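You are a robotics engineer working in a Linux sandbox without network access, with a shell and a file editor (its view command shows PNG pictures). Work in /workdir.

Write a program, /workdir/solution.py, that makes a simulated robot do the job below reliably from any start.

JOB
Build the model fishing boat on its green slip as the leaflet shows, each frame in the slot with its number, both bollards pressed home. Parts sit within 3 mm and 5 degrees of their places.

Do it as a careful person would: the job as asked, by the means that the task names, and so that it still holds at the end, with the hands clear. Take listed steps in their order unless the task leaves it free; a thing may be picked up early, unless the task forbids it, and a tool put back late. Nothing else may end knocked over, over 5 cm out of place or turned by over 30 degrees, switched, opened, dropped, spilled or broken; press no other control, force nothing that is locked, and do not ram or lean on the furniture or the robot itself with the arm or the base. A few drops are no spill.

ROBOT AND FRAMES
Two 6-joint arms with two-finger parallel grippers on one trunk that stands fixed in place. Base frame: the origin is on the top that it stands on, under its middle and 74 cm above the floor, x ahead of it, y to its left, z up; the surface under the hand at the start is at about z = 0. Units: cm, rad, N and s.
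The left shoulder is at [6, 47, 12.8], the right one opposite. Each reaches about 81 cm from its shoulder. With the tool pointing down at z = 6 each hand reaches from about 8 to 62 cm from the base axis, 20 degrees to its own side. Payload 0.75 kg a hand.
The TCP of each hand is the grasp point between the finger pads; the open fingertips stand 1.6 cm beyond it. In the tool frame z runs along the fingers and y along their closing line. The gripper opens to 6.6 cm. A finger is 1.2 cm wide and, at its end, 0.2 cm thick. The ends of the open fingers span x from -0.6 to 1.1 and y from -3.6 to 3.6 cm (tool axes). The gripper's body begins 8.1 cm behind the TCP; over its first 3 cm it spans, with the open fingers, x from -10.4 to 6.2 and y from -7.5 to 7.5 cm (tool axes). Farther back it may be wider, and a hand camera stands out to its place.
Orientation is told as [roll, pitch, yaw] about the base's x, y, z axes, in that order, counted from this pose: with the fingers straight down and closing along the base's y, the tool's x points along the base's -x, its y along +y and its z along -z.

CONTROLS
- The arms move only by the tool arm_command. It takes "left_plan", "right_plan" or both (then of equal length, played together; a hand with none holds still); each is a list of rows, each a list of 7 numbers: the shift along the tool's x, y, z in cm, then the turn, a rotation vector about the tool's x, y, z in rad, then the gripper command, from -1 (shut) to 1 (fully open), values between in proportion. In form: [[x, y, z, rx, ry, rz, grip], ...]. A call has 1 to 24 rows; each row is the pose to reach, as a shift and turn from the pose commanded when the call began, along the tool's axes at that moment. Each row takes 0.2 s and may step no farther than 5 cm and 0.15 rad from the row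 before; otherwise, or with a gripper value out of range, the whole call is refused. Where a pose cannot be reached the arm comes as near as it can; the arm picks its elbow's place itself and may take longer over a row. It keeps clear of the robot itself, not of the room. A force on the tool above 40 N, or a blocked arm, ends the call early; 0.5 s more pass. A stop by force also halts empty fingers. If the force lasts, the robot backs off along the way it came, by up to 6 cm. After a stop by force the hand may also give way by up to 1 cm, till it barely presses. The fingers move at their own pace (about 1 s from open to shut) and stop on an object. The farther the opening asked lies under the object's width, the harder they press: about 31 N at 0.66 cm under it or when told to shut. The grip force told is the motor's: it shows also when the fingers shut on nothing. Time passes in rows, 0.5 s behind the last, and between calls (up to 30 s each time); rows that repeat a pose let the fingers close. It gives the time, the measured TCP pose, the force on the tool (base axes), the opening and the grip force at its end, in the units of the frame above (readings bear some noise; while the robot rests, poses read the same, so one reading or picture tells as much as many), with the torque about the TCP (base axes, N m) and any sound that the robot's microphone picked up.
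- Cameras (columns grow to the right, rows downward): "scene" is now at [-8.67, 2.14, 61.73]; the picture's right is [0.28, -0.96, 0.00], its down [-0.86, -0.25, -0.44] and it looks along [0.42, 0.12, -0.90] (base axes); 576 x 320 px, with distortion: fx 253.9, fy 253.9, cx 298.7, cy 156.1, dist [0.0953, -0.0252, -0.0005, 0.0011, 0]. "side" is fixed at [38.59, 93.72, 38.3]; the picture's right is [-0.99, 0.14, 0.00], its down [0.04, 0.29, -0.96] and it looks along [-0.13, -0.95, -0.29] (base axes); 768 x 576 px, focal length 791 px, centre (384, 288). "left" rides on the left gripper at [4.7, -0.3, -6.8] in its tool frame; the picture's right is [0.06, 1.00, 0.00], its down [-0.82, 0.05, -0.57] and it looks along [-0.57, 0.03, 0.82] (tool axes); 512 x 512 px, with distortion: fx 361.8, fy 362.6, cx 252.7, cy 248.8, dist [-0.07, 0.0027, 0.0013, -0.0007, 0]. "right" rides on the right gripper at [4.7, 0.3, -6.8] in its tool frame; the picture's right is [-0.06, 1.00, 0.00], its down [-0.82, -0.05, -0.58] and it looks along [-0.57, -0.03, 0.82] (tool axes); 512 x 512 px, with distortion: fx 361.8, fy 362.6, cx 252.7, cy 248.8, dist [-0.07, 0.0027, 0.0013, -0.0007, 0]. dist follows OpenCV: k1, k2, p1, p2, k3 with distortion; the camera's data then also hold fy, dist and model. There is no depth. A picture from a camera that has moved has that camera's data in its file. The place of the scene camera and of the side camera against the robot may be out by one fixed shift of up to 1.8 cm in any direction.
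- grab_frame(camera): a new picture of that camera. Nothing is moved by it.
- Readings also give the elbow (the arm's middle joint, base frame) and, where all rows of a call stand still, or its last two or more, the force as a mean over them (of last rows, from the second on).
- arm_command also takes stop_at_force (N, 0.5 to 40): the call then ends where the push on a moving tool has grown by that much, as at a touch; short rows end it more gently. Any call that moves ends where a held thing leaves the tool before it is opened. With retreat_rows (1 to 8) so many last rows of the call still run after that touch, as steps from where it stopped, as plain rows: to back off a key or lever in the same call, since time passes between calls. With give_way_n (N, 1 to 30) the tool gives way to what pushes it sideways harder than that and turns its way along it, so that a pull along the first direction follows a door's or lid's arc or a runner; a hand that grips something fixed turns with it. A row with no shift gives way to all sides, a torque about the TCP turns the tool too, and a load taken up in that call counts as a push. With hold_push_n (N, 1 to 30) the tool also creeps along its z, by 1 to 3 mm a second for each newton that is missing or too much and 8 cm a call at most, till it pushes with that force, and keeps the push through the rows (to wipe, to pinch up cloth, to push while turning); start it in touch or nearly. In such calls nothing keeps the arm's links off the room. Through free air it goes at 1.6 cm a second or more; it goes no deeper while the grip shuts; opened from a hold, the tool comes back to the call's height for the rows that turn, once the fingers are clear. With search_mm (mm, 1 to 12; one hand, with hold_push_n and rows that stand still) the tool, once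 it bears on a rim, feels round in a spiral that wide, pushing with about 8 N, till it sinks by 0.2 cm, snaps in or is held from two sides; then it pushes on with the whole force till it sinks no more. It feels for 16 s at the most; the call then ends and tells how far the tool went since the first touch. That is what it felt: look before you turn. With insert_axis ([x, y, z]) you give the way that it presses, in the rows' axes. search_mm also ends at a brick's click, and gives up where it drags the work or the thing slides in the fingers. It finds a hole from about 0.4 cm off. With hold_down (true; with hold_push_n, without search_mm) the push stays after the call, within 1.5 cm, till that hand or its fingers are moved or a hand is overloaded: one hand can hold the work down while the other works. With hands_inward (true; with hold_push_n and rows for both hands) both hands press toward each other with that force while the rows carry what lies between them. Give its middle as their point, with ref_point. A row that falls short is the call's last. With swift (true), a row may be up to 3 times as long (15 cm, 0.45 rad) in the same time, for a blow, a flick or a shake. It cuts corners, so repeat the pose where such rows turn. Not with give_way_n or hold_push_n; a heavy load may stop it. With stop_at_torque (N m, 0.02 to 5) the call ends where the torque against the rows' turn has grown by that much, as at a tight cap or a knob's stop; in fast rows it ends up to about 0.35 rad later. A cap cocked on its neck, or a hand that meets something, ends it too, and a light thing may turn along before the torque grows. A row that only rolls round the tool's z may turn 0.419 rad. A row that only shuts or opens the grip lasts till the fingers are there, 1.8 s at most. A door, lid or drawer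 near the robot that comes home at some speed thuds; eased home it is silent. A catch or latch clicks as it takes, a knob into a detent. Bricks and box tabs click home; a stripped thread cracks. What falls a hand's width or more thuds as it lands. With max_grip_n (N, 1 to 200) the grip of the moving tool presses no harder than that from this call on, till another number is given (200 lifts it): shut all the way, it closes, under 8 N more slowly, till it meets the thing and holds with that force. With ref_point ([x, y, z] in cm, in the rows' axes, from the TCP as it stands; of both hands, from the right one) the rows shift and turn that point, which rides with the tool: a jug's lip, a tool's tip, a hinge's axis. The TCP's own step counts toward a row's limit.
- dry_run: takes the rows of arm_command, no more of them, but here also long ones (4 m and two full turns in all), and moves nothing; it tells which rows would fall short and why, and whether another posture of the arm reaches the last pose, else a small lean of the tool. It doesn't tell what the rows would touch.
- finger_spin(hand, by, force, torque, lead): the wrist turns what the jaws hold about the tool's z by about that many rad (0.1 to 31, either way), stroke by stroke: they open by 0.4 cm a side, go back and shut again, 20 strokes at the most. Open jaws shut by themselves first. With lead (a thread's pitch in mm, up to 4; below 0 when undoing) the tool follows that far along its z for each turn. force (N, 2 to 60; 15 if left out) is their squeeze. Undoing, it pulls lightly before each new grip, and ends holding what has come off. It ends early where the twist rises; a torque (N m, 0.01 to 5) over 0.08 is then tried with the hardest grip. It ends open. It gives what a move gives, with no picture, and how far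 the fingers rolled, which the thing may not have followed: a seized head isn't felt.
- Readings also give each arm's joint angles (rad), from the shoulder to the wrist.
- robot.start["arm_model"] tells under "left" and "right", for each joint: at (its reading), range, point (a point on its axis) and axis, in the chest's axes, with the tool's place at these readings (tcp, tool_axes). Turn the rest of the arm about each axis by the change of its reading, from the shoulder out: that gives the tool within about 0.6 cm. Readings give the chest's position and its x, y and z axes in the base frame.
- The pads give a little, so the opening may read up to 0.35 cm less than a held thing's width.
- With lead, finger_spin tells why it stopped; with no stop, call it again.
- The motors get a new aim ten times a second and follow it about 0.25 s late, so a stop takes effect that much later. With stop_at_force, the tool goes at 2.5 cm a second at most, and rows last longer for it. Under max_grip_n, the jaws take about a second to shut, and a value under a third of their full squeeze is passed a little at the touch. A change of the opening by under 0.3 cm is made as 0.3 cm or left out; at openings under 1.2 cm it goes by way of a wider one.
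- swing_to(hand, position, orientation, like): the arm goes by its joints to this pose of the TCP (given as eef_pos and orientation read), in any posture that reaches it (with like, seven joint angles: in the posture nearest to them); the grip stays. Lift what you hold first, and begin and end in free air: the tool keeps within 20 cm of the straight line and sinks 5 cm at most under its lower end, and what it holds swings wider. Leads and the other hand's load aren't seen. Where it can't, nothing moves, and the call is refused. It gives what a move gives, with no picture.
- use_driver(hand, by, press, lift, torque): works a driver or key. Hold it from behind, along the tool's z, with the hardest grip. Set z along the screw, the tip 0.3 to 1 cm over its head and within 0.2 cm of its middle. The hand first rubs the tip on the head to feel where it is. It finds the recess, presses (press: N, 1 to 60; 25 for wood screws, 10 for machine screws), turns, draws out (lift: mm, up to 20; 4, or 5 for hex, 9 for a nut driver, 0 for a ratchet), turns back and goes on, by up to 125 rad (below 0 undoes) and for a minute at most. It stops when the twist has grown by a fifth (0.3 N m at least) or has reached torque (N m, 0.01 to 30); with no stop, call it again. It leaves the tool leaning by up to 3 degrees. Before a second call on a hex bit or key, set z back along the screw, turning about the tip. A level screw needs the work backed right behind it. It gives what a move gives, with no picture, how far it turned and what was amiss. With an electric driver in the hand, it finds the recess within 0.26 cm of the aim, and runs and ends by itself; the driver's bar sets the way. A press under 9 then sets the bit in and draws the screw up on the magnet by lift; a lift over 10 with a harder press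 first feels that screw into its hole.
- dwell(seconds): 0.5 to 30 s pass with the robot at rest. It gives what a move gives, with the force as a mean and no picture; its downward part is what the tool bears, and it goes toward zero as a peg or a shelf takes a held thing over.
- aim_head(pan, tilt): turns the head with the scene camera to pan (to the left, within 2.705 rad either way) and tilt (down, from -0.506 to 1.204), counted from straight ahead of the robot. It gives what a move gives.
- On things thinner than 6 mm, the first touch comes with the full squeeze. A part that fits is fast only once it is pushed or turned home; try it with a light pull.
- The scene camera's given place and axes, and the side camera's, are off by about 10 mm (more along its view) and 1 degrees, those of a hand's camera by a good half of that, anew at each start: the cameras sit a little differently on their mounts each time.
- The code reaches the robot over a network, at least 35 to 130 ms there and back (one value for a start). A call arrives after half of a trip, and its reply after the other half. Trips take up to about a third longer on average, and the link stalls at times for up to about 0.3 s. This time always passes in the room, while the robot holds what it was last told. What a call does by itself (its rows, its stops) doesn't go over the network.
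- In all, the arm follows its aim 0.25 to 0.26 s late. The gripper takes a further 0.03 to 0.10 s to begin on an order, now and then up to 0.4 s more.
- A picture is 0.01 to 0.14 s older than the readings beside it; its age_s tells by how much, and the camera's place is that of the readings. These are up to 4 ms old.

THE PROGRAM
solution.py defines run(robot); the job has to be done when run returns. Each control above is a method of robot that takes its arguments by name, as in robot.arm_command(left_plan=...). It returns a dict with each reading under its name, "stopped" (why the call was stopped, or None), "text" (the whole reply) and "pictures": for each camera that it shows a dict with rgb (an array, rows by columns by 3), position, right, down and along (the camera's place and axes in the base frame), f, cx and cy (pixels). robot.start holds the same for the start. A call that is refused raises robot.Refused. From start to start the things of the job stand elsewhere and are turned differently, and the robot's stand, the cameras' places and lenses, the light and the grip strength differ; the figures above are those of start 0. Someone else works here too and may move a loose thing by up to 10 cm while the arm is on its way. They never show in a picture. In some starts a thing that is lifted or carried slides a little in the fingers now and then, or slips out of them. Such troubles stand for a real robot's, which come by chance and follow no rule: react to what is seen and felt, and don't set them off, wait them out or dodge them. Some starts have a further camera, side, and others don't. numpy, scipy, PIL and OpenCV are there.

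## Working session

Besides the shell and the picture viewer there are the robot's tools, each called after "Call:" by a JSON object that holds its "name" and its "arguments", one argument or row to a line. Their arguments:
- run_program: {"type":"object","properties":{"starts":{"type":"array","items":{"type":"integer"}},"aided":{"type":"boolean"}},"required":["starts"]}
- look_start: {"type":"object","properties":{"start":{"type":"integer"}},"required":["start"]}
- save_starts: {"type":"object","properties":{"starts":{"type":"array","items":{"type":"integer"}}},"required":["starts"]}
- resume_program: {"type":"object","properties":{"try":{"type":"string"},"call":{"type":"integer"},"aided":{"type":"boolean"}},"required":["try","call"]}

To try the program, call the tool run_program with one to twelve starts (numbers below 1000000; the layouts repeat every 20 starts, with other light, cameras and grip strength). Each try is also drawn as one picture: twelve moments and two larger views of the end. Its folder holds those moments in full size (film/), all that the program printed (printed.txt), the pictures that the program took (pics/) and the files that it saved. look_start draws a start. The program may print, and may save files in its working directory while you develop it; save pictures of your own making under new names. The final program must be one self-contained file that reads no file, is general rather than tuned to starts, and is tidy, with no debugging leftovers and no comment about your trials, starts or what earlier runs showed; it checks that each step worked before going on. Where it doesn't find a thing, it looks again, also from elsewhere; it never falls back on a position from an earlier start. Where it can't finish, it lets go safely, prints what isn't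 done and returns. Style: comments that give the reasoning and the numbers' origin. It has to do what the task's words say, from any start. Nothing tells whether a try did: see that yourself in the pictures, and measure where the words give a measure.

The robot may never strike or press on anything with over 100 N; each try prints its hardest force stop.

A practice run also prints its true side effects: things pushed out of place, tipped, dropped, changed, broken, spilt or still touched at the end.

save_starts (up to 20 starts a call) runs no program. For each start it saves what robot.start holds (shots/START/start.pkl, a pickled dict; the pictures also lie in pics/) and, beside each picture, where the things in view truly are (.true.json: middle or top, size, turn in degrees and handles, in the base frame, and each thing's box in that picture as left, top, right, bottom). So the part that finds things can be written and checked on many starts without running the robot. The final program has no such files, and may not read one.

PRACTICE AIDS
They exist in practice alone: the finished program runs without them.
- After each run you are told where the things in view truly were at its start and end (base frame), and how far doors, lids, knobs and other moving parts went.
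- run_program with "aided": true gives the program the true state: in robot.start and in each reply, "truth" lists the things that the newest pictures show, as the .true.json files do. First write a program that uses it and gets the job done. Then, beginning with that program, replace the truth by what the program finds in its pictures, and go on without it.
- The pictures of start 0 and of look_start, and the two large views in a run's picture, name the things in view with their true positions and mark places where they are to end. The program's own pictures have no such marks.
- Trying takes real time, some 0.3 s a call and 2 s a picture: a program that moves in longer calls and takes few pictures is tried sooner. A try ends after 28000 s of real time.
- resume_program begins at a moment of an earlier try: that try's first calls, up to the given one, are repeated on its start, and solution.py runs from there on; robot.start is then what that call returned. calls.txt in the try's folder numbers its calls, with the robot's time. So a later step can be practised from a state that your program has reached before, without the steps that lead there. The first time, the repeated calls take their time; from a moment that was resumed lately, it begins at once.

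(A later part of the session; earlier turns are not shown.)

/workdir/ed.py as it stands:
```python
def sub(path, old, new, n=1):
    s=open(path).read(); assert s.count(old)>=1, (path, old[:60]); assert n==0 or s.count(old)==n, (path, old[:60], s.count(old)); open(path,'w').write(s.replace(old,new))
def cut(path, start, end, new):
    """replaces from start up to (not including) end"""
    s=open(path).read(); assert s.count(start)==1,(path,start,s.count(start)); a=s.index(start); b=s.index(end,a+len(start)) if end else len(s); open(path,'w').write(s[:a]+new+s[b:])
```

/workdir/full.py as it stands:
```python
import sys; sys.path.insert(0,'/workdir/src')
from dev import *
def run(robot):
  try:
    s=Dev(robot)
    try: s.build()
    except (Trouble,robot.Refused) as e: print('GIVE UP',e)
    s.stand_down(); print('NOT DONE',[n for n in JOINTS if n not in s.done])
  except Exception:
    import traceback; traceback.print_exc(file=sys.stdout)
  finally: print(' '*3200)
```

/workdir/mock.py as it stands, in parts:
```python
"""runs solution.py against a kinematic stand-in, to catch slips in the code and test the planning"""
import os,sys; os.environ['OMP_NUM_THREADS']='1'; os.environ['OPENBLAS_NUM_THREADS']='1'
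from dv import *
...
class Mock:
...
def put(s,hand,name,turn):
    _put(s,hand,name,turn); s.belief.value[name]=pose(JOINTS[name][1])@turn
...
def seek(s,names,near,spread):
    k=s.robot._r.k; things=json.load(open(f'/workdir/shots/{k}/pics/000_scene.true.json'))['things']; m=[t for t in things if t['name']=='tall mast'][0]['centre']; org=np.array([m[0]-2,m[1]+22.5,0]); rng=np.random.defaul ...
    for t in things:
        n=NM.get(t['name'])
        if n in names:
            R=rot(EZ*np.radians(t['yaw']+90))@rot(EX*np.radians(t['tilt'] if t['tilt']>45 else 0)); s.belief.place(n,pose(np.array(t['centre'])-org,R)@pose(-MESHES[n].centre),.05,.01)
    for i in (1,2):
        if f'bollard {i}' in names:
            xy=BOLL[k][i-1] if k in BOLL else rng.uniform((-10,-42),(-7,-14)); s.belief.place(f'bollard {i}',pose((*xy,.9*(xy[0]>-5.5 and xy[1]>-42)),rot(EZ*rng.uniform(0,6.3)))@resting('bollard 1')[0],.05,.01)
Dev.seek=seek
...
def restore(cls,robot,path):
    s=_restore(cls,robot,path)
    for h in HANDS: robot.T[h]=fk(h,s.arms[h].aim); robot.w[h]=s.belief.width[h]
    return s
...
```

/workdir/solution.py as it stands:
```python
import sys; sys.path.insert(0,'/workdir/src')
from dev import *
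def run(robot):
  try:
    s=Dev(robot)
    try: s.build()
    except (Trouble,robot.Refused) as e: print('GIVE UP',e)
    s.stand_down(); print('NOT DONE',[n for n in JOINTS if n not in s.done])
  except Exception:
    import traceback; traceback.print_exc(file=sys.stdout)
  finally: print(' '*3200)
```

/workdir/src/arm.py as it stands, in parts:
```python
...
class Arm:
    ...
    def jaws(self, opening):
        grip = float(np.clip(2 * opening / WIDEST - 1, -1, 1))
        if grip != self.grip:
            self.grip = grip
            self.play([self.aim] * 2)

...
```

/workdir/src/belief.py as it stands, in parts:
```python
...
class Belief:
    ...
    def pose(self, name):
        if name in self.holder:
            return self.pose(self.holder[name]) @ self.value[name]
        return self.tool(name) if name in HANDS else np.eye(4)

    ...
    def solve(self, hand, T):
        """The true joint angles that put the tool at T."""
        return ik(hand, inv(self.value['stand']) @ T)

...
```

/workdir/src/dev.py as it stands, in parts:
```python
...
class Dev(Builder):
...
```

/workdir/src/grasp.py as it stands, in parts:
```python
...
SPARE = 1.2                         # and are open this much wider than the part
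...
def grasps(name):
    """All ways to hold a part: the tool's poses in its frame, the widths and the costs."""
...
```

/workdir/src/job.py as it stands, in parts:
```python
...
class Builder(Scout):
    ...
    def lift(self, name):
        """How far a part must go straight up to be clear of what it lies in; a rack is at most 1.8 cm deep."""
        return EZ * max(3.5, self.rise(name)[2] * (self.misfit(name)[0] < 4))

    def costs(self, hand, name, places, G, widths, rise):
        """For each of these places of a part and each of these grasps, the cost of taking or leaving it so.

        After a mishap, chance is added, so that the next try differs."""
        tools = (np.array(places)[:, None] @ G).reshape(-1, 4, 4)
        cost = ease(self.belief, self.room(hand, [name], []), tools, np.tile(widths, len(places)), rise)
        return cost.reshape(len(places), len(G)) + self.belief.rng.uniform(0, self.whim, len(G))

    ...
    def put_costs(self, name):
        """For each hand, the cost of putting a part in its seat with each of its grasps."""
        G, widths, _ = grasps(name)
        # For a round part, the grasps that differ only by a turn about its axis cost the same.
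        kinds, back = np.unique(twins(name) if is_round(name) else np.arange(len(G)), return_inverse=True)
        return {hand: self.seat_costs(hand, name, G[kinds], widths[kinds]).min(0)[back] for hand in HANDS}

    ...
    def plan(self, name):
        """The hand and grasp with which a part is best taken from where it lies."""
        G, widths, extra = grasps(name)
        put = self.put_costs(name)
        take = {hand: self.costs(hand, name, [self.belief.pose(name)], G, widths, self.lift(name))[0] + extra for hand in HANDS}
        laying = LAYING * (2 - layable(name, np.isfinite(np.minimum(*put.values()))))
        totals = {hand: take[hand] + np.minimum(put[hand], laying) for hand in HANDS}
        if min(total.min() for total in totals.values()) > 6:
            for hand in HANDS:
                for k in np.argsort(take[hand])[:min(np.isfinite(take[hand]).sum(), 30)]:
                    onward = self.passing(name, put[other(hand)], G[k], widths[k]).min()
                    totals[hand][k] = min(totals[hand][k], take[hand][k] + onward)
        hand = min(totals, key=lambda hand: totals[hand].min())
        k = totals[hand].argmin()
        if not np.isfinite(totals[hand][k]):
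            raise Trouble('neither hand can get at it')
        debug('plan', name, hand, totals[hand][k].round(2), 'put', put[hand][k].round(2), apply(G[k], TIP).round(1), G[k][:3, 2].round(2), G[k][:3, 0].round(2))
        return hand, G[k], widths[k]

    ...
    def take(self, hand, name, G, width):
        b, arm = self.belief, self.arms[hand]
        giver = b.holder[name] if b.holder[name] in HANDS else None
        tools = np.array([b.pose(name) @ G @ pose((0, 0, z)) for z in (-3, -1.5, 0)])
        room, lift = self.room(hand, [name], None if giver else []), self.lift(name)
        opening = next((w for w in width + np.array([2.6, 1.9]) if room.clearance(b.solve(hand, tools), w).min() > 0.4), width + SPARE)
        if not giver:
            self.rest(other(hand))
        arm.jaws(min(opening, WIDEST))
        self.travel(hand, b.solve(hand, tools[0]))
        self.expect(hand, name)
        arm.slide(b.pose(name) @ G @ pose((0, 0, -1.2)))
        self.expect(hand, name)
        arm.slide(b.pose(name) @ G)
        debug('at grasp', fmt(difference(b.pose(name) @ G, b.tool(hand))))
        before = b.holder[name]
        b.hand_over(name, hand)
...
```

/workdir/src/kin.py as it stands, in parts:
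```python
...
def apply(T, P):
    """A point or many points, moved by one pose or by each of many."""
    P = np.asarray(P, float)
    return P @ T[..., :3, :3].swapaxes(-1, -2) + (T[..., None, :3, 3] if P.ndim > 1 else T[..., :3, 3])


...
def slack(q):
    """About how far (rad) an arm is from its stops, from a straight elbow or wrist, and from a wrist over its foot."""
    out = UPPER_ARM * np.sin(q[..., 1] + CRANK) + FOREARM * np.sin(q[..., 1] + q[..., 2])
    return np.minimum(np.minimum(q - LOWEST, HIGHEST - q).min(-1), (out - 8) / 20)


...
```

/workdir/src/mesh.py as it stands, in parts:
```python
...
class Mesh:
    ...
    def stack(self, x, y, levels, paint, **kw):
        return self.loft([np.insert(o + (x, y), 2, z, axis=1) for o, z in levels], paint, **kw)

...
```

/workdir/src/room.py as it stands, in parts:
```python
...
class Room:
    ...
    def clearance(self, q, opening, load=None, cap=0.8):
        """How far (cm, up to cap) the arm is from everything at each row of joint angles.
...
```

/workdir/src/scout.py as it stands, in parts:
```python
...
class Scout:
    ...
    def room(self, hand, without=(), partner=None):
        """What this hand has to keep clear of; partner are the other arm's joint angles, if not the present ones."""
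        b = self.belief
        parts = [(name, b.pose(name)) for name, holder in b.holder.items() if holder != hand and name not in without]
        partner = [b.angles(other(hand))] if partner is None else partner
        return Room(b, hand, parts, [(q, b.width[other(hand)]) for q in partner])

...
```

```bash
cd /workdir; cat > t2.py <<'EOF'
import os; os.environ['OMP_NUM_THREADS']='1'; os.environ['OPENBLAS_NUM_THREADS']='1'
from mock import *
m=Mock(1); os.chdir('/tmp/m')
s=Dev.restore(m,'/workdir/runs/032_start101/ck_trouble1.pkl'); b=s.belief; n='bollard 1'; h='right'
print(b.pose(n).round(2)); G,w,e=grasps(n); put=s.put_costs(n)[h]; room=s.room(h,[n],[])
tools=b.pose(n)@G; k=np.flatnonzero((tools[:,2,2]<-.6)&(np.abs(tools[:,2,1])<.3)&(w>1.3)&(w<1.4))
for i in k:
    q=b.solve(h,np.stack([tools[i],tools[i]@BACK,pose(3.5*EZ)@tools[i]]))
    if slack(q).min()>0 and np.isfinite(put[i]): print(tools[i][:3,2].round(2),tools[i][:3,0].round(1),e[i],'put %.1f'%put[i],'slack %.2f'%slack(q).min(),room.clearance(q,w[i]+SPARE).round(2),apply(tools[i],TIP).round(2))
EOF
python t2.py | head -50
```

```text
[[ -0.02  -0.99   0.1   -0.05]
 [  0.12  -0.1   -0.99 -31.33]
 [  0.99  -0.01   0.12   1.38]
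 [  0.     0.     0.     1.  ]]
[-0.24  0.6  -0.77] [-0.1 -0.8 -0.6] 0.0 put 1.0 slack 0.59 [-0.11  0.8   0.8 ] [  0.05 -32.98   1.32]
[-0.24  0.6  -0.77] [0.1 0.8 0.6] 0.0 put 0.7 slack 0.59 [-0.13  0.8   0.8 ] [  0.05 -32.98   1.32]
[-0.26  0.37 -0.89] [-0.  -0.9 -0.4] 0.0 put 1.2 slack 0.62 [-0.14  0.8   0.8 ] [  0.05 -33.07   1.27]
[-0.26  0.37 -0.89] [0.  0.9 0.4] 0.0 put 1.2 slack 0.61 [-0.14  0.8   0.8 ] [  0.05 -33.07   1.27]
[-0.26  0.12 -0.96] [ 0.  -1.  -0.1] 0.0 put 1.2 slack 0.66 [-0.16  0.8   0.8 ] [  0.05 -33.16   1.24]
[-0.26  0.12 -0.96] [-0.   1.   0.1] 0.0 put 1.4 slack 0.66 [-0.18  0.8   0.8 ] [  0.05 -33.16   1.24]
[-0.24 -0.14 -0.96] [ 0.1 -1.   0.1] 0.0 put 2.1 slack 0.71 [-1.44 -0.39 -0.21] [  0.05 -33.26   1.24]
[-0.24 -0.14 -0.96] [-0.1  1.  -0.1] 0.0 put 2.0 slack 0.71 [-1.14  0.8   0.8 ] [  0.05 -33.26   1.24]
[-0.08  0.79 -0.6 ] [ 0.1 -0.6 -0.8] 0.0 put 0.6 slack 0.36 [-0.14  0.8   0.8 ] [  0.12 -32.91   1.38]
[-0.08  0.79 -0.6 ] [-0.1  0.6  0.8] 0.0 put 0.5 slack 0.49 [-0.8  0.8  0.8] [  0.12 -32.91   1.38]
[-0.06  0.61 -0.79] [ 0.1 -0.8 -0.6] 0.0 put 1.0 slack 0.46 [-0.09  0.8   0.8 ] [  0.12 -32.97   1.31]
[-0.06  0.61 -0.79] [-0.1  0.8  0.6] 0.0 put 0.7 slack 0.46 [-0.12  0.8   0.8 ] [  0.12 -32.97   1.31]
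[-0.03  0.39 -0.92] [ 0.1 -0.9 -0.4] 0.0 put 1.2 slack 0.46 [-0.01  0.8   0.8 ] [  0.13 -33.06   1.26]
[-0.03  0.39 -0.92] [-0.1  0.9  0.4] 0.0 put 1.2 slack 0.46 [-0.07  0.8   0.8 ] [  0.13 -33.06   1.26]
[-0.01  0.14 -0.99] [ 0.1 -1.  -0.1] 0.0 put 1.2 slack 0.49 [-0.05  0.8   0.8 ] [  0.14 -33.15   1.23]
[-0.01  0.14 -0.99] [-0.1  1.   0.1] 0.0 put 1.4 slack 0.48 [-0.05  0.8   0.8 ] [  0.14 -33.15   1.23]
[ 0.02 -0.12 -0.99] [ 0.1 -1.   0.1] 0.0 put 2.1 slack 0.54 [-0.35  0.57  0.8 ] [  0.15 -33.25   1.23]
[ 0.02 -0.12 -0.99] [-0.1  1.  -0.1] 0.0 put 2.0 slack 0.54 [-0.09  0.8   0.8 ] [  0.15 -33.25   1.23]
[ 0.12  0.63 -0.76] [ 0.3 -0.8 -0.6] 0.0 put 1.0 slack 0.25 [-0.12  0.8   0.8 ] [  0.19 -32.97   1.32]
[ 0.12  0.63 -0.76] [-0.3  0.8  0.6] 0.0 put 0.7 slack 0.33 [-0.11  0.8   0.8 ] [  0.19 -32.97   1.32]
[ 0.19  0.42 -0.89] [ 0.2 -0.9 -0.4] 0.0 put 1.2 slack 0.29 [-0.03  0.8   0.8 ] [  0.22 -33.05   1.27]
[ 0.19  0.42 -0.89] [-0.2  0.9  0.4] 0.0 put 1.2 slack 0.30 [-0.03  0.8   0.8 ] [  0.22 -33.05   1.27]
[ 0.24  0.17 -0.96] [ 0.2 -1.  -0.1] 0.0 put 1.2 slack 0.30 [-0.04  0.8   0.8 ] [  0.24 -33.14   1.25]
[ 0.24  0.17 -0.96] [-0.2  1.   0.1] 0.0 put 1.4 slack 0.30 [-0.03  0.8   0.8 ] [  0.24 -33.14   1.25]
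[ 0.28 -0.09 -0.96] [ 0.1 -1.   0.1] 0.0 put 2.1 slack 0.37 [-0.05  0.8   0.8 ] [  0.25 -33.24   1.25]
[ 0.28 -0.09 -0.96] [-0.1  1.  -0.1] 0.0 put 2.0 slack 0.36 [-0.07  0.8   0.8 ] [  0.25 -33.24   1.25]
[-0.24  0.6  -0.77] [-0.1 -0.8 -0.6] 0.7 put 0.6 slack 0.59 [-0.11  0.8   0.8 ] [  0.11 -32.86   1.57]
[-0.24  0.6  -0.77] [0.1 0.8 0.6] 0.7 put 0.7 slack 0.59 [-0.16  0.8   0.8 ] [  0.06 -33.26   1.27]
[-0.26  0.37 -0.89] [-0.  -0.9 -0.4] 0.7 put 1.1 slack 0.62 [-0.15  0.8   0.8 ] [  0.09 -32.88   1.48]
[-0.26  0.37 -0.89] [0.  0.9 0.4] 0.7 put 1.2 slack 0.62 [-0.12  0.8   0.8 ] [  0.07 -33.35   1.29]
[-0.26  0.12 -0.96] [ 0.  -1.  -0.1] 0.7 put 1.6 slack 0.67 [-0.15  0.8   0.8 ] [  0.07 -32.93   1.4 ]
[-0.26  0.12 -0.96] [-0.   1.   0.1] 0.7 put 1.6 slack 0.66 [-0.13  0.8   0.8 ] [  0.09 -33.43   1.34]
[-0.24 -0.14 -0.96] [-0.1  1.  -0.1] 0.7 put 1.8 slack 0.71 [-1.31  0.8   0.8 ] [  0.11 -33.49   1.4 ]
[-0.2  -0.39 -0.9 ] [-0.2  0.9 -0.4] 0.7 put 4.9 slack 0.77 [-1.1   0.14  0.8 ] [  0.13 -33.54   1.48]
[-0.24  0.6  -0.77] [-0.1 -0.8 -0.6] 0.7 put 0.9 slack 0.59 [-0.14  0.8   0.8 ] [  0.06 -33.26   1.27]
[-0.24  0.6  -0.77] [0.1 0.8 0.6] 0.7 put 0.7 slack 0.59 [-0.12  0.8   0.8 ] [  0.11 -32.86   1.57]
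[-0.26  0.37 -0.89] [-0.  -0.9 -0.4] 0.7 put 1.1 slack 0.62 [-0.11  0.8   0.8 ] [  0.07 -33.35   1.29]
[-0.26  0.37 -0.89] [0.  0.9 0.4] 0.7 put 1.1 slack 0.62 [-0.12  0.8   0.8 ] [  0.09 -32.88   1.48]
[-0.26  0.12 -0.96] [ 0.  -1.  -0.1] 0.7 put 1.5 slack 0.66 [-0.14  0.8   0.8 ] [  0.09 -33.43   1.34]
[-0.26  0.12 -0.96] [-0.   1.   0.1] 0.7 put 1.6 slack 0.66 [-0.13  0.8   0.8 ] [  0.07 -32.93   1.4 ]
[-0.24 -0.14 -0.96] [ 0.1 -1.   0.1] 0.7 put 1.8 slack 0.71 [-1.34 -0.27 -0.03] [  0.11 -33.49   1.4 ]
[-0.24 -0.14 -0.96] [-0.1  1.  -0.1] 0.7 put 1.9 slack 0.71 [-0.97  0.8   0.8 ] [  0.06 -33.     1.34]
[-0.08  0.79 -0.6 ] [ 0.1 -0.6 -0.8] 0.7 put 0.7 slack 0.37 [-0.02  0.8   0.8 ] [  0.11 -32.86   1.66]
[-0.08  0.79 -0.6 ] [-0.1  0.6  0.8] 0.7 put 0.6 slack 0.49 [-0.93  0.8   0.8 ] [  0.14 -33.16   1.26]
[-0.06  0.61 -0.79] [ 0.1 -0.8 -0.6] 0.7 put 0.6 slack 0.46 [-0.03  0.8   0.8 ] [  0.11 -32.86   1.57]
[-0.06  0.61 -0.79] [-0.1  0.8  0.6] 0.7 put 0.7 slack 0.46 [-0.1  0.8  0.8] [  0.15 -33.25   1.26]
```

```bash
cd /workdir; python - <<'EOF'
from ed import *
J='src/job.py'
sub(J,'''        take = {hand: self.costs(hand, name, [self.belief.pose(name)], G, widths, self.lift(name))[0] + extra for hand in HANDS}
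''','''        # A part that is hemmed in is taken with the fingers barely open.
        for narrower in (0, 0.7):
            take = {hand: self.costs(hand, name, [self.belief.pose(name)], G, widths - narrower, self.lift(name))[0] + extra
                    for hand in HANDS}
            if np.isfinite(list(take.values())).any():
                break
''')
sub(J,'''        opening = next((w for w in width + np.array([2.6, 1.9]) if room.clearance(b.solve(hand, tools), w).min() > 0.4), width + SPARE)
''','''        # The fingers open as wide as they can without coming nearer to other things than to the part.
        spares = np.array([2.6, 1.9, SPARE, 0.8, 0.5])
        gaps = np.array([min(room.clearance(b.solve(hand, tools), width + spare).min(), spare / 3, 0.4) for spare in spares])
        opening = min(width + spares[np.argmax(gaps > gaps.max() - 0.05)], WIDEST)
''')
sub(J,"arm.jaws(min(opening, WIDEST))","arm.jaws(opening)",2)
EOF
cp full.py solution.py; timeout 500 python mock.py 1 2>&1 | grep -v "^ " | tail -12
```

```text
bollard 2: the fingertips have slid off it
RECOVER bollard 2
CHECKPOINT trouble35 call 2977
bollard 2: the fingertips have slid off it
RECOVER bollard 2
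CHECKPOINT trouble36 call 3028
bollard 2: the fingertips have slid off it
FAILED bollard 2 [0. 0.] cpu 467
CHECKPOINT bollard2 call 3080
review set() {'hatch': [0.0, 0.0], 'funnel': [0.0, 0.0], 'roof': [0.0, 0.0], 'tall mast': [0.0, 0.0], 'short mast': [0.0, 0.0]}
NOT DONE ['bollard 1', 'bollard 2']
layout 1 calls 3088 rows 21034 cpu 477
```

Call:
{"name": "run_program", "arguments": {
  "starts": [100,102,103,104,105,106,107,108,109,110]
}}

```text
start 100: the program ran to its end; ended at 2548 s after 1368 calls; force stops 0; side effects: none; picture: runs/033_start100/film.png
truly, at the start (base frame, cm): boat keel middle [46.3, 4.9, 5.4], turned -90.0 degrees; red dot frame middle [25.7, 38.5, 3.5], turned 0.0 degrees; orange dot frame middle [41.3, 38.5, 3.5], turned 0.0 degrees; yellow dot frame middle [30.9, 38.5, 3.5], turned 0.0 degrees; green dot frame middle [46.5, 38.5, 3.5], turned 0.0 degrees; blue dot frame middle [36.1, 38.5, 3.5], turned 0.0 degrees; purple dot frame middle [20.5, 38.5, 3.5], turned 0.0 degrees; deck stringer middle [35.5, 25.8, 2.2], turned 0.0 degrees; deck stringer middle [35.5, 29.4, 2.2], turned 0.0 degrees; boat deck middle [36.7, 5.0, 2.7], turned -90.0 degrees; white wheelhouse middle [42.0, -19.1, 3.0], turned -109.0 degrees; wheelhouse roof middle [29.7, -28.7, 1.5], turned 3.0 degrees; hatch cover middle [50.5, -34.6, 1.2], turned 1.0 degrees; boat funnel middle [36.8, -26.6, 3.8], turned -56.0 degrees; tall mast middle [25.0, -17.5, 7.2], turned -90.0 degrees; short mast middle [25.0, -22.5, 5.4], turned -90.0 degrees
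truly, at the end (base frame, cm): boat keel middle [23.1, 5.0, 7.6], turned -90.0 degrees; red dot frame middle [23.1, 16.1, 8.1], turned -90.0 degrees; orange dot frame middle [23.1, 11.7, 8.1], turned -90.0 degrees; yellow dot frame middle [23.1, 7.3, 8.1], turned -90.0 degrees; green dot frame middle [23.1, 2.9, 8.1], turned 90.0 degrees; blue dot frame middle [23.1, -1.5, 8.1], turned -90.0 degrees; purple dot frame middle [23.1, -5.9, 8.1], turned -90.0 degrees; deck stringer middle [20.5, 7.3, 10.3], turned -90.0 degrees; deck stringer middle [25.7, 7.3, 10.3], turned -90.0 degrees; boat deck middle [23.0, 5.2, 11.6], turned -90.0 degrees; white wheelhouse middle [23.1, 10.5, 13.2], turned 90.0 degrees; wheelhouse roof middle [23.1, 10.5, 15.2], turned -90.0 degrees; hatch cover middle [23.0, 0.6, 12.3], turned -90.0 degrees; boat funnel middle [23.0, 5.4, 14.0], turned 96.0 degrees; tall mast middle [23.0, -4.0, 17.4], turned -110.0 degrees; short mast middle [23.1, 16.0, 15.6], turned 29.0 degrees

start 102: the program ran to its end; ended at 805 s after 383 calls; force stops 0; side effects: none; picture: runs/033_start102/film.png
truly, at the start (base frame, cm): boat keel middle [51.3, -5.1, 5.4], turned -90.0 degrees; red dot frame middle [30.7, 28.5, 3.5], turned 0.0 degrees; orange dot frame middle [46.3, 28.5, 3.5], turned 0.0 degrees; yellow dot frame middle [35.9, 28.5, 3.5], turned 0.0 degrees; green dot frame middle [51.5, 28.5, 3.5], turned 0.0 degrees; blue dot frame middle [41.1, 28.5, 3.5], turned 0.0 degrees; purple dot frame middle [25.5, 28.5, 3.5], turned 0.0 degrees; deck stringer middle [40.5, 15.8, 2.2], turned 0.0 degrees; deck stringer middle [40.5, 19.4, 2.2], turned 0.0 degrees; boat deck middle [41.7, -5.0, 2.7], turned -90.0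 degrees; white wheelhouse middle [46.8, -27.2, 3.0], turned 0.0 degrees; wheelhouse roof middle [43.9, -48.4, 1.2], turned -11.0 degrees; hatch cover middle [34.7, -32.8, 1.5], turned 83.0 degrees; boat funnel middle [52.5, -40.7, 3.8], turned 44.0 degrees; tall mast middle [30.0, -27.5, 7.2], turned -90.0 degrees; short mast middle [30.0, -32.5, 5.4], turned -90.0 degrees
truly, at the end (base frame, cm): boat keel middle [21.8, -4.7, 4.4], turned -92.0 degrees; red dot frame middle [30.7, 28.5, 3.5], turned 0.0 degrees; orange dot frame middle [46.3, 28.5, 3.5], turned 0.0 degrees; yellow dot frame middle [35.9, 28.5, 3.5], turned 0.0 degrees; green dot frame middle [16.0, 8.2, 2.6], turned -148.0 degrees; blue dot frame middle [21.2, -11.2, 5.0], turned -94.0 degrees; purple dot frame middle [20.1, -15.9, 2.0], turned -93.0 degrees; deck stringer middle [40.5, 15.8, 2.2], turned 0.0 degrees; deck stringer middle [40.5, 19.4, 2.2], turned 0.0 degrees; boat deck middle [41.7, -5.0, 2.7], turned -90.0 degrees; white wheelhouse middle [46.8, -27.2, 3.0], turned 0.0 degrees; wheelhouse roof middle [43.9, -48.4, 1.2], turned -10.0 degrees; hatch cover middle [34.7, -32.8, 1.5], turned 83.0 degrees; boat funnel middle [52.5, -40.7, 3.8], turned 44.0 degrees; tall mast middle [30.0, -27.5, 7.2], turned -90.0 degrees; short mast middle [30.0, -32.5, 5.4], turned -90.0 degrees

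start 103: the program ran to its end; ended at 730 s after 360 calls; force stops 0; side effects: none; picture: runs/033_start103/film.png
truly, at the start (base frame, cm): boat keel middle [46.3, -10.1, 5.4], turned -90.0 degrees; red dot frame middle [25.7, 23.5, 3.5], turned 0.0 degrees; orange dot frame middle [41.3, 23.5, 3.5], turned 0.0 degrees; yellow dot frame middle [30.9, 23.5, 3.5], turned 0.0 degrees; green dot frame middle [46.5, 23.5, 3.5], turned 0.0 degrees; blue dot frame middle [36.1, 23.5, 3.5], turned 0.0 degrees; purple dot frame middle [20.5, 23.5, 3.5], turned 0.0 degrees; deck stringer middle [35.5, 10.8, 2.2], turned 0.0 degrees; deck stringer middle [35.5, 14.4, 2.2], turned 0.0 degrees; boat deck middle [36.7, -10.0, 2.7], turned -90.0 degrees; white wheelhouse middle [43.5, -34.5, 3.0], turned -90.0 degrees; wheelhouse roof middle [41.3, -49.7, 1.5], turned 90.0 degrees; hatch cover middle [31.3, -39.3, 1.5], turned 171.0 degrees; boat funnel middle [30.3, -47.1, 3.8], turned 175.0 degrees; tall mast middle [25.0, -32.5, 7.2], turned -90.0 degrees; short mast middle [25.0, -37.5, 5.4], turned -90.0 degrees
truly, at the end (base frame, cm): boat keel middle [11.1, 4.4, 3.4], turned -100.0 degrees; red dot frame middle [25.7, 23.5, 3.5], turned 0.0 degrees; orange dot frame middle [41.3, 23.5, 3.5], turned 0.0 degrees; yellow dot frame middle [12.2, 6.5, 4.2], turned 80.0 degrees; green dot frame middle [11.1, 2.3, 3.8], turned -100.0 degrees; blue dot frame middle [10.4, -2.1, 3.8], turned -100.0 degrees; purple dot frame middle [9.6, -6.4, 3.8], turned -100.0 degrees; deck stringer middle [35.5, 10.8, 2.2], turned 0.0 degrees; deck stringer middle [35.5, 14.4, 2.2], turned 0.0 degrees; boat deck middle [36.7, -10.0, 2.7], turned -90.0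 degrees; white wheelhouse middle [43.5, -34.5, 3.0], turned -90.0 degrees; wheelhouse roof middle [41.3, -49.7, 1.5], turned 90.0 degrees; hatch cover middle [31.3, -39.3, 1.5], turned 171.0 degrees; boat funnel middle [30.3, -47.1, 3.8], turned 175.0 degrees; tall mast middle [25.0, -32.5, 7.2], turned -90.0 degrees; short mast middle [25.0, -37.5, 5.4], turned -90.0 degrees

start 104: the program ran to its end; ended at 891 s after 456 calls; force stops 0; side effects: none; picture: runs/033_start104/film.png
truly, at the start (base frame, cm): boat keel middle [51.3, -10.1, 5.4], turned -90.0 degrees; red dot frame middle [30.7, 23.5, 3.5], turned 0.0 degrees; orange dot frame middle [46.3, 23.5, 3.5], turned 0.0 degrees; yellow dot frame middle [35.9, 23.5, 3.5], turned 0.0 degrees; green dot frame middle [51.5, 23.5, 3.5], turned 0.0 degrees; blue dot frame middle [41.1, 23.5, 3.5], turned 0.0 degrees; purple dot frame middle [25.5, 23.5, 3.5], turned 0.0 degrees; deck stringer middle [40.5, 10.8, 2.2], turned 0.0 degrees; deck stringer middle [40.5, 14.4, 2.2], turned 0.0 degrees; boat deck middle [41.7, -10.0, 2.7], turned -90.0 degrees; white wheelhouse middle [48.4, -36.6, 3.0], turned 98.0 degrees; wheelhouse roof middle [39.0, -43.9, 1.5], turned -112.0 degrees; hatch cover middle [51.6, -46.8, 1.8], turned 100.0 degrees; boat funnel middle [35.5, -51.4, 3.8], turned 80.0 degrees; tall mast middle [30.0, -32.5, 7.2], turned -90.0 degrees; short mast middle [30.0, -37.5, 5.4], turned -90.0 degrees
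truly, at the end (base frame, cm): boat keel middle [15.9, 3.8, 3.4], turned -61.0 degrees; red dot frame middle [30.7, 23.5, 3.5], turned 0.0 degrees; orange dot frame middle [46.3, 23.5, 3.5], turned 0.0 degrees; yellow dot frame middle [15.4, 6.1, 4.2], turned 119.0 degrees; green dot frame middle [17.2, 2.1, 3.8], turned -61.0 degrees; blue dot frame middle [19.3, -1.7, 3.9], turned -60.0 degrees; purple dot frame middle [21.4, -5.6, 3.8], turned -61.0 degrees; deck stringer middle [40.5, 10.8, 2.2], turned 0.0 degrees; deck stringer middle [40.5, 14.4, 2.2], turned 0.0 degrees; boat deck middle [41.7, -10.0, 2.7], turned -90.0 degrees; white wheelhouse middle [48.4, -36.6, 3.0], turned 98.0 degrees; wheelhouse roof middle [39.0, -43.9, 1.5], turned -112.0 degrees; hatch cover middle [51.7, -46.8, 1.8], turned 99.0 degrees; boat funnel middle [35.6, -51.4, 3.8], turned 80.0 degrees; tall mast middle [30.0, -32.5, 7.2], turned -90.0 degrees; short mast middle [30.0, -37.5, 5.4], turned -90.0 degrees

start 105: the program ran to its end; ended at 2029 s after 1186 calls; force stops 0; side effects: none; picture: runs/033_start105/film.png
truly, at the start (base frame, cm): boat keel middle [46.3, -0.1, 5.4], turned -90.0 degrees; red dot frame middle [25.7, 33.5, 3.5], turned 0.0 degrees; orange dot frame middle [41.3, 33.5, 3.5], turned 0.0 degrees; yellow dot frame middle [30.9, 33.5, 3.5], turned 0.0 degrees; green dot frame middle [46.5, 33.5, 3.5], turned 0.0 degrees; blue dot frame middle [36.1, 33.5, 3.5], turned 0.0 degrees; purple dot frame middle [20.5, 33.5, 3.5], turned 0.0 degrees; deck stringer middle [35.5, 20.8, 2.2], turned 0.0 degrees; deck stringer middle [35.5, 24.4, 2.2], turned 0.0 degrees; boat deck middle [36.7, 0.0, 2.7], turned -90.0 degrees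; white wheelhouse middle [45.0, -22.7, 3.0], turned -99.0 degrees; wheelhouse roof middle [48.4, -39.5, 1.5], turned 132.0 degrees; hatch cover middle [34.5, -27.7, 1.8], turned 140.0 degrees; boat funnel middle [28.4, -37.5, 3.8], turned -1.0 degrees; tall mast middle [25.0, -22.5, 7.2], turned -90.0 degrees; short mast middle [25.0, -27.5, 5.4], turned -90.0 degrees
truly, at the end (base frame, cm): boat keel middle [23.1, -0.1, 7.6], turned -90.0 degrees; red dot frame middle [23.1, 11.0, 8.1], turned -91.0 degrees; orange dot frame middle [23.1, 6.6, 8.1], turned -91.0 degrees; yellow dot frame middle [23.1, 2.2, 8.1], turned -91.0 degrees; green dot frame middle [23.1, -2.2, 8.1], turned 90.0 degrees; blue dot frame middle [23.1, -6.6, 8.1], turned -90.0 degrees; purple dot frame middle [23.1, -11.0, 8.1], turned 89.0 degrees; deck stringer middle [20.5, 2.3, 10.3], turned -90.0 degrees; deck stringer middle [25.7, 2.3, 10.3], turned -90.0 degrees; boat deck middle [23.1, 0.0, 11.6], turned -90.0 degrees; white wheelhouse middle [23.1, 5.4, 13.2], turned -90.0 degrees; wheelhouse roof middle [23.2, 5.4, 15.2], turned 90.0 degrees; hatch cover middle [23.1, -4.6, 12.3], turned 90.0 degrees; boat funnel middle [23.1, 0.2, 14.0], turned -60.0 degrees; tall mast middle [23.1, -9.2, 17.4], turned 139.0 degrees; short mast middle [23.1, 10.8, 15.6], turned 29.0 degrees

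start 106: the program ran to its end; ended at 2657 s after 1384 calls; force stops 0; side effects: none; picture: runs/033_start106/film.png
truly, at the start (base frame, cm): boat keel middle [51.3, -5.1, 5.4], turned -90.0 degrees; red dot frame middle [30.7, 28.5, 3.5], turned 0.0 degrees; orange dot frame middle [46.3, 28.5, 3.5], turned 0.0 degrees; yellow dot frame middle [35.9, 28.5, 3.5], turned 0.0 degrees; green dot frame middle [51.5, 28.5, 3.5], turned 0.0 degrees; blue dot frame middle [41.1, 28.5, 3.5], turned 0.0 degrees; purple dot frame middle [25.5, 28.5, 3.5], turned 0.0 degrees; deck stringer middle [40.5, 15.8, 2.2], turned 0.0 degrees; deck stringer middle [40.5, 19.4, 2.2], turned 0.0 degrees; boat deck middle [41.7, -5.0, 2.7], turned -90.0 degrees; white wheelhouse middle [50.3, -27.9, 3.0], turned -143.0 degrees; wheelhouse roof middle [54.1, -47.8, 1.3], turned 77.0 degrees; hatch cover middle [37.0, -32.4, 1.5], turned -113.0 degrees; boat funnel middle [35.9, -43.3, 3.8], turned 0.0 degrees; tall mast middle [30.0, -27.5, 7.2], turned -90.0 degrees; short mast middle [30.0, -32.5, 5.4], turned -90.0 degrees
truly, at the end (base frame, cm): boat keel middle [28.1, -5.5, 7.6], turned -90.0 degrees; red dot frame middle [28.1, 5.6, 8.1], turned -91.0 degrees; orange dot frame middle [28.1, 1.2, 8.1], turned 88.0 degrees; yellow dot frame middle [28.1, -3.2, 8.1], turned -92.0 degrees; green dot frame middle [28.1, -7.6, 8.1], turned 89.0 degrees; blue dot frame middle [28.2, -12.0, 8.1], turned -91.0 degrees; purple dot frame middle [28.2, -16.4, 8.1], turned -92.0 degrees; deck stringer middle [25.5, -2.8, 10.3], turned -90.0 degrees; deck stringer middle [30.7, -3.1, 10.3], turned -90.0 degrees; boat deck middle [28.1, -5.4, 11.6], turned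 -90.0 degrees; white wheelhouse middle [28.1, 0.0, 13.2], turned -90.0 degrees; wheelhouse roof middle [28.1, 0.0, 15.2], turned -90.0 degrees; hatch cover middle [28.1, -9.9, 12.3], turned 90.0 degrees; boat funnel middle [28.1, -5.1, 14.0], turned 168.0 degrees; tall mast middle [28.1, -14.6, 17.4], turned 120.0 degrees; short mast middle [28.1, 5.4, 15.6], turned 61.0 degrees

start 107: the program ran to its end; ended at 3061 s after 1479 calls; force stops 0; side effects: none; picture: runs/033_start107/film.png
truly, at the start (base frame, cm): boat keel middle [51.3, -5.1, 5.4], turned -90.0 degrees; red dot frame middle [30.7, 28.5, 3.5], turned 0.0 degrees; orange dot frame middle [46.3, 28.5, 3.5], turned 0.0 degrees; yellow dot frame middle [35.9, 28.5, 3.5], turned 0.0 degrees; green dot frame middle [51.5, 28.5, 3.5], turned 0.0 degrees; blue dot frame middle [41.1, 28.5, 3.5], turned 0.0 degrees; purple dot frame middle [25.5, 28.5, 3.5], turned 0.0 degrees; deck stringer middle [40.5, 15.8, 2.2], turned 0.0 degrees; deck stringer middle [40.5, 19.4, 2.2], turned 0.0 degrees; boat deck middle [41.7, -5.0, 2.7], turned -90.0 degrees; white wheelhouse middle [48.5, -29.5, 3.0], turned -90.0 degrees; wheelhouse roof middle [32.8, -46.5, 1.5], turned 99.0 degrees; hatch cover middle [49.2, -41.9, 2.0], turned 11.0 degrees; boat funnel middle [34.2, -34.3, 3.8], turned 48.0 degrees; tall mast middle [30.0, -27.5, 7.2], turned -90.0 degrees; short mast middle [30.0, -32.5, 5.4], turned -90.0 degrees
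truly, at the end (base frame, cm): boat keel middle [28.1, -5.2, 7.6], turned -90.0 degrees; red dot frame middle [28.1, 5.9, 8.1], turned -91.0 degrees; orange dot frame middle [28.1, 1.5, 8.1], turned 89.0 degrees; yellow dot frame middle [28.1, -2.9, 8.1], turned -91.0 degrees; green dot frame middle [28.1, -7.3, 8.1], turned 90.0 degrees; blue dot frame middle [28.1, -11.7, 8.1], turned -90.0 degrees; purple dot frame middle [28.1, -16.1, 8.1], turned -92.0 degrees; deck stringer middle [25.6, -2.6, 10.3], turned -90.0 degrees; deck stringer middle [30.8, -2.8, 10.3], turned -90.0 degrees; boat deck middle [28.1, -5.1, 11.6], turned -90.0 degrees; white wheelhouse middle [28.1, 0.3, 13.2], turned -90.0 degrees; wheelhouse roof middle [28.1, 0.3, 15.2], turned 90.0 degrees; hatch cover middle [28.1, -9.7, 12.3], turned 90.0 degrees; boat funnel middle [28.1, -4.9, 14.0], turned -10.0 degrees; tall mast middle [36.6, -11.4, 1.3], turned -163.0 degrees; short mast middle [28.1, 5.7, 15.6], turned 65.0 degrees

start 108: the program ran to its end; ended at 2020 s after 1148 calls; force stops 0; side effects: none; picture: runs/033_start108/film.png
truly, at the start (base frame, cm): boat keel middle [51.3, 4.9, 5.4], turned -90.0 degrees; red dot frame middle [30.7, 38.5, 3.5], turned 0.0 degrees; orange dot frame middle [46.3, 38.5, 3.5], turned 0.0 degrees; yellow dot frame middle [35.9, 38.5, 3.5], turned 0.0 degrees; green dot frame middle [51.5, 38.5, 3.5], turned 0.0 degrees; blue dot frame middle [41.1, 38.5, 3.5], turned 0.0 degrees; purple dot frame middle [25.5, 38.5, 3.5], turned 0.0 degrees; deck stringer middle [40.5, 25.8, 2.2], turned 0.0 degrees; deck stringer middle [40.5, 29.4, 2.2], turned 0.0 degrees; boat deck middle [41.7, 5.0, 2.7], turned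 -90.0 degrees; white wheelhouse middle [48.5, -19.5, 3.0], turned -90.0 degrees; wheelhouse roof middle [39.0, -20.6, 2.1], turned -27.0 degrees; hatch cover middle [35.4, -35.5, 1.5], turned 113.0 degrees; boat funnel middle [42.7, -40.7, 1.0], turned -176.0 degrees; tall mast middle [30.0, -17.5, 7.2], turned -90.0 degrees; short mast middle [30.0, -22.5, 5.4], turned -90.0 degrees
truly, at the end (base frame, cm): boat keel middle [28.0, 5.2, 7.6], turned -90.0 degrees; red dot frame middle [28.0, 16.3, 8.1], turned -92.0 degrees; orange dot frame middle [28.0, 11.9, 8.1], turned 89.0 degrees; yellow dot frame middle [28.0, 7.5, 8.1], turned -92.0 degrees; green dot frame middle [28.0, 3.1, 8.1], turned 88.0 degrees; blue dot frame middle [28.0, -1.3, 8.1], turned -92.0 degrees; purple dot frame middle [28.0, -5.7, 8.1], turned 87.0 degrees; deck stringer middle [25.4, 7.5, 10.3], turned -90.0 degrees; deck stringer middle [30.6, 7.3, 10.3], turned -90.0 degrees; boat deck middle [28.0, 5.3, 11.6], turned -90.0 degrees; white wheelhouse middle [28.1, 10.7, 13.2], turned -90.0 degrees; wheelhouse roof middle [28.0, 10.7, 15.2], turned -90.0 degrees; hatch cover middle [28.0, 0.7, 12.3], turned 90.0 degrees; boat funnel middle [28.0, 5.5, 14.0], turned 0.0 degrees; tall mast middle [28.0, -3.9, 17.4], turned 136.0 degrees; short mast middle [28.1, 16.1, 15.6], turned -132.0 degrees

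start 109: the program ran to its end; ended at 2280 s after 1300 calls; force stops 0; side effects: none; picture: runs/033_start109/film.png
truly, at the start (base frame, cm): boat keel middle [51.3, -5.1, 5.4], turned -90.0 degrees; red dot frame middle [30.7, 28.5, 3.5], turned 0.0 degrees; orange dot frame middle [46.3, 28.5, 3.5], turned 0.0 degrees; yellow dot frame middle [35.9, 28.5, 3.5], turned 0.0 degrees; green dot frame middle [51.5, 28.5, 3.5], turned 0.0 degrees; blue dot frame middle [41.1, 28.5, 3.5], turned 0.0 degrees; purple dot frame middle [25.5, 28.5, 3.5], turned 0.0 degrees; deck stringer middle [40.5, 15.8, 2.2], turned 0.0 degrees; deck stringer middle [40.5, 19.4, 2.2], turned 0.0 degrees; boat deck middle [41.7, -5.0, 2.7], turned -90.0 degrees; white wheelhouse middle [37.9, -43.1, 3.0], turned -6.0 degrees; wheelhouse roof middle [47.7, -45.7, 1.5], turned 76.0 degrees; hatch cover middle [49.1, -32.4, 1.5], turned 31.0 degrees; boat funnel middle [42.2, -37.7, 3.8], turned 74.0 degrees; tall mast middle [30.0, -27.5, 7.2], turned -90.0 degrees; short mast middle [30.0, -32.5, 5.4], turned -90.0 degrees
truly, at the end (base frame, cm): boat keel middle [28.1, -5.0, 7.6], turned -90.0 degrees; red dot frame middle [28.2, 6.1, 8.1], turned -91.0 degrees; orange dot frame middle [28.2, 1.7, 8.1], turned 89.0 degrees; yellow dot frame middle [28.2, -2.7, 8.1], turned 89.0 degrees; green dot frame middle [28.1, -7.1, 8.1], turned 89.0 degrees; blue dot frame middle [28.1, -11.5, 8.1], turned -91.0 degrees; purple dot frame middle [28.1, -15.9, 8.1], turned -91.0 degrees; deck stringer middle [25.6, -2.6, 10.3], turned -90.0 degrees; deck stringer middle [30.8, -2.9, 10.3], turned -90.0 degrees; boat deck middle [28.2, -4.9, 11.6], turned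 -90.0 degrees; white wheelhouse middle [28.2, 0.5, 13.2], turned -90.0 degrees; wheelhouse roof middle [28.2, 0.5, 15.2], turned -90.0 degrees; hatch cover middle [28.1, -9.4, 12.3], turned 90.0 degrees; boat funnel middle [28.2, -4.6, 14.0], turned -120.0 degrees; tall mast middle [28.1, -14.1, 17.4], turned 120.0 degrees; short mast middle [28.2, 5.9, 15.6], turned -132.0 degrees

start 110: the program ran to its end; ended at 1912 s after 1052 calls; force stops 0; side effects: none; picture: runs/033_start110/film.png
truly, at the start (base frame, cm): boat keel middle [51.3, -5.1, 5.4], turned -90.0 degrees; red dot frame middle [30.7, 28.5, 3.5], turned 0.0 degrees; orange dot frame middle [46.3, 28.5, 3.5], turned 0.0 degrees; yellow dot frame middle [35.9, 28.5, 3.5], turned 0.0 degrees; green dot frame middle [51.5, 28.5, 3.5], turned 0.0 degrees; blue dot frame middle [41.1, 28.5, 3.5], turned 0.0 degrees; purple dot frame middle [25.5, 28.5, 3.5], turned 0.0 degrees; deck stringer middle [40.5, 15.8, 2.2], turned 0.0 degrees; deck stringer middle [40.5, 19.4, 2.2], turned 0.0 degrees; boat deck middle [41.7, -5.0, 2.7], turned -90.0 degrees; white wheelhouse middle [39.5, -46.1, 3.0], turned 144.0 degrees; wheelhouse roof middle [50.8, -44.8, 1.5], turned 154.0 degrees; hatch cover middle [37.5, -32.7, 1.5], turned 2.0 degrees; boat funnel middle [49.4, -27.3, 3.8], turned 134.0 degrees; tall mast middle [30.0, -27.5, 7.2], turned -90.0 degrees; short mast middle [30.0, -32.5, 5.4], turned -90.0 degrees
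truly, at the end (base frame, cm): boat keel middle [28.0, -4.9, 7.6], turned -90.0 degrees; red dot frame middle [28.1, 6.2, 8.1], turned -90.0 degrees; orange dot frame middle [28.0, 1.8, 8.1], turned 90.0 degrees; yellow dot frame middle [28.0, -2.6, 8.1], turned -90.0 degrees; green dot frame middle [28.0, -7.0, 8.1], turned 90.0 degrees; blue dot frame middle [28.0, -11.4, 8.1], turned -90.0 degrees; purple dot frame middle [27.9, -15.8, 8.1], turned -90.0 degrees; deck stringer middle [25.4, -2.4, 10.3], turned -90.0 degrees; deck stringer middle [30.6, -2.6, 10.3], turned -90.0 degrees; boat deck middle [28.0, -4.8, 11.6], turned -90.0 degrees; white wheelhouse middle [28.0, 0.6, 13.2], turned -90.0 degrees; wheelhouse roof middle [28.1, 0.6, 15.2], turned -90.0 degrees; hatch cover middle [28.0, -9.3, 12.3], turned 90.0 degrees; boat funnel middle [28.0, -4.6, 14.0], turned -151.0 degrees; tall mast middle [28.0, -14.0, 17.4], turned 120.0 degrees; short mast middle [28.1, 6.0, 15.6], turned 63.0 degrees
```

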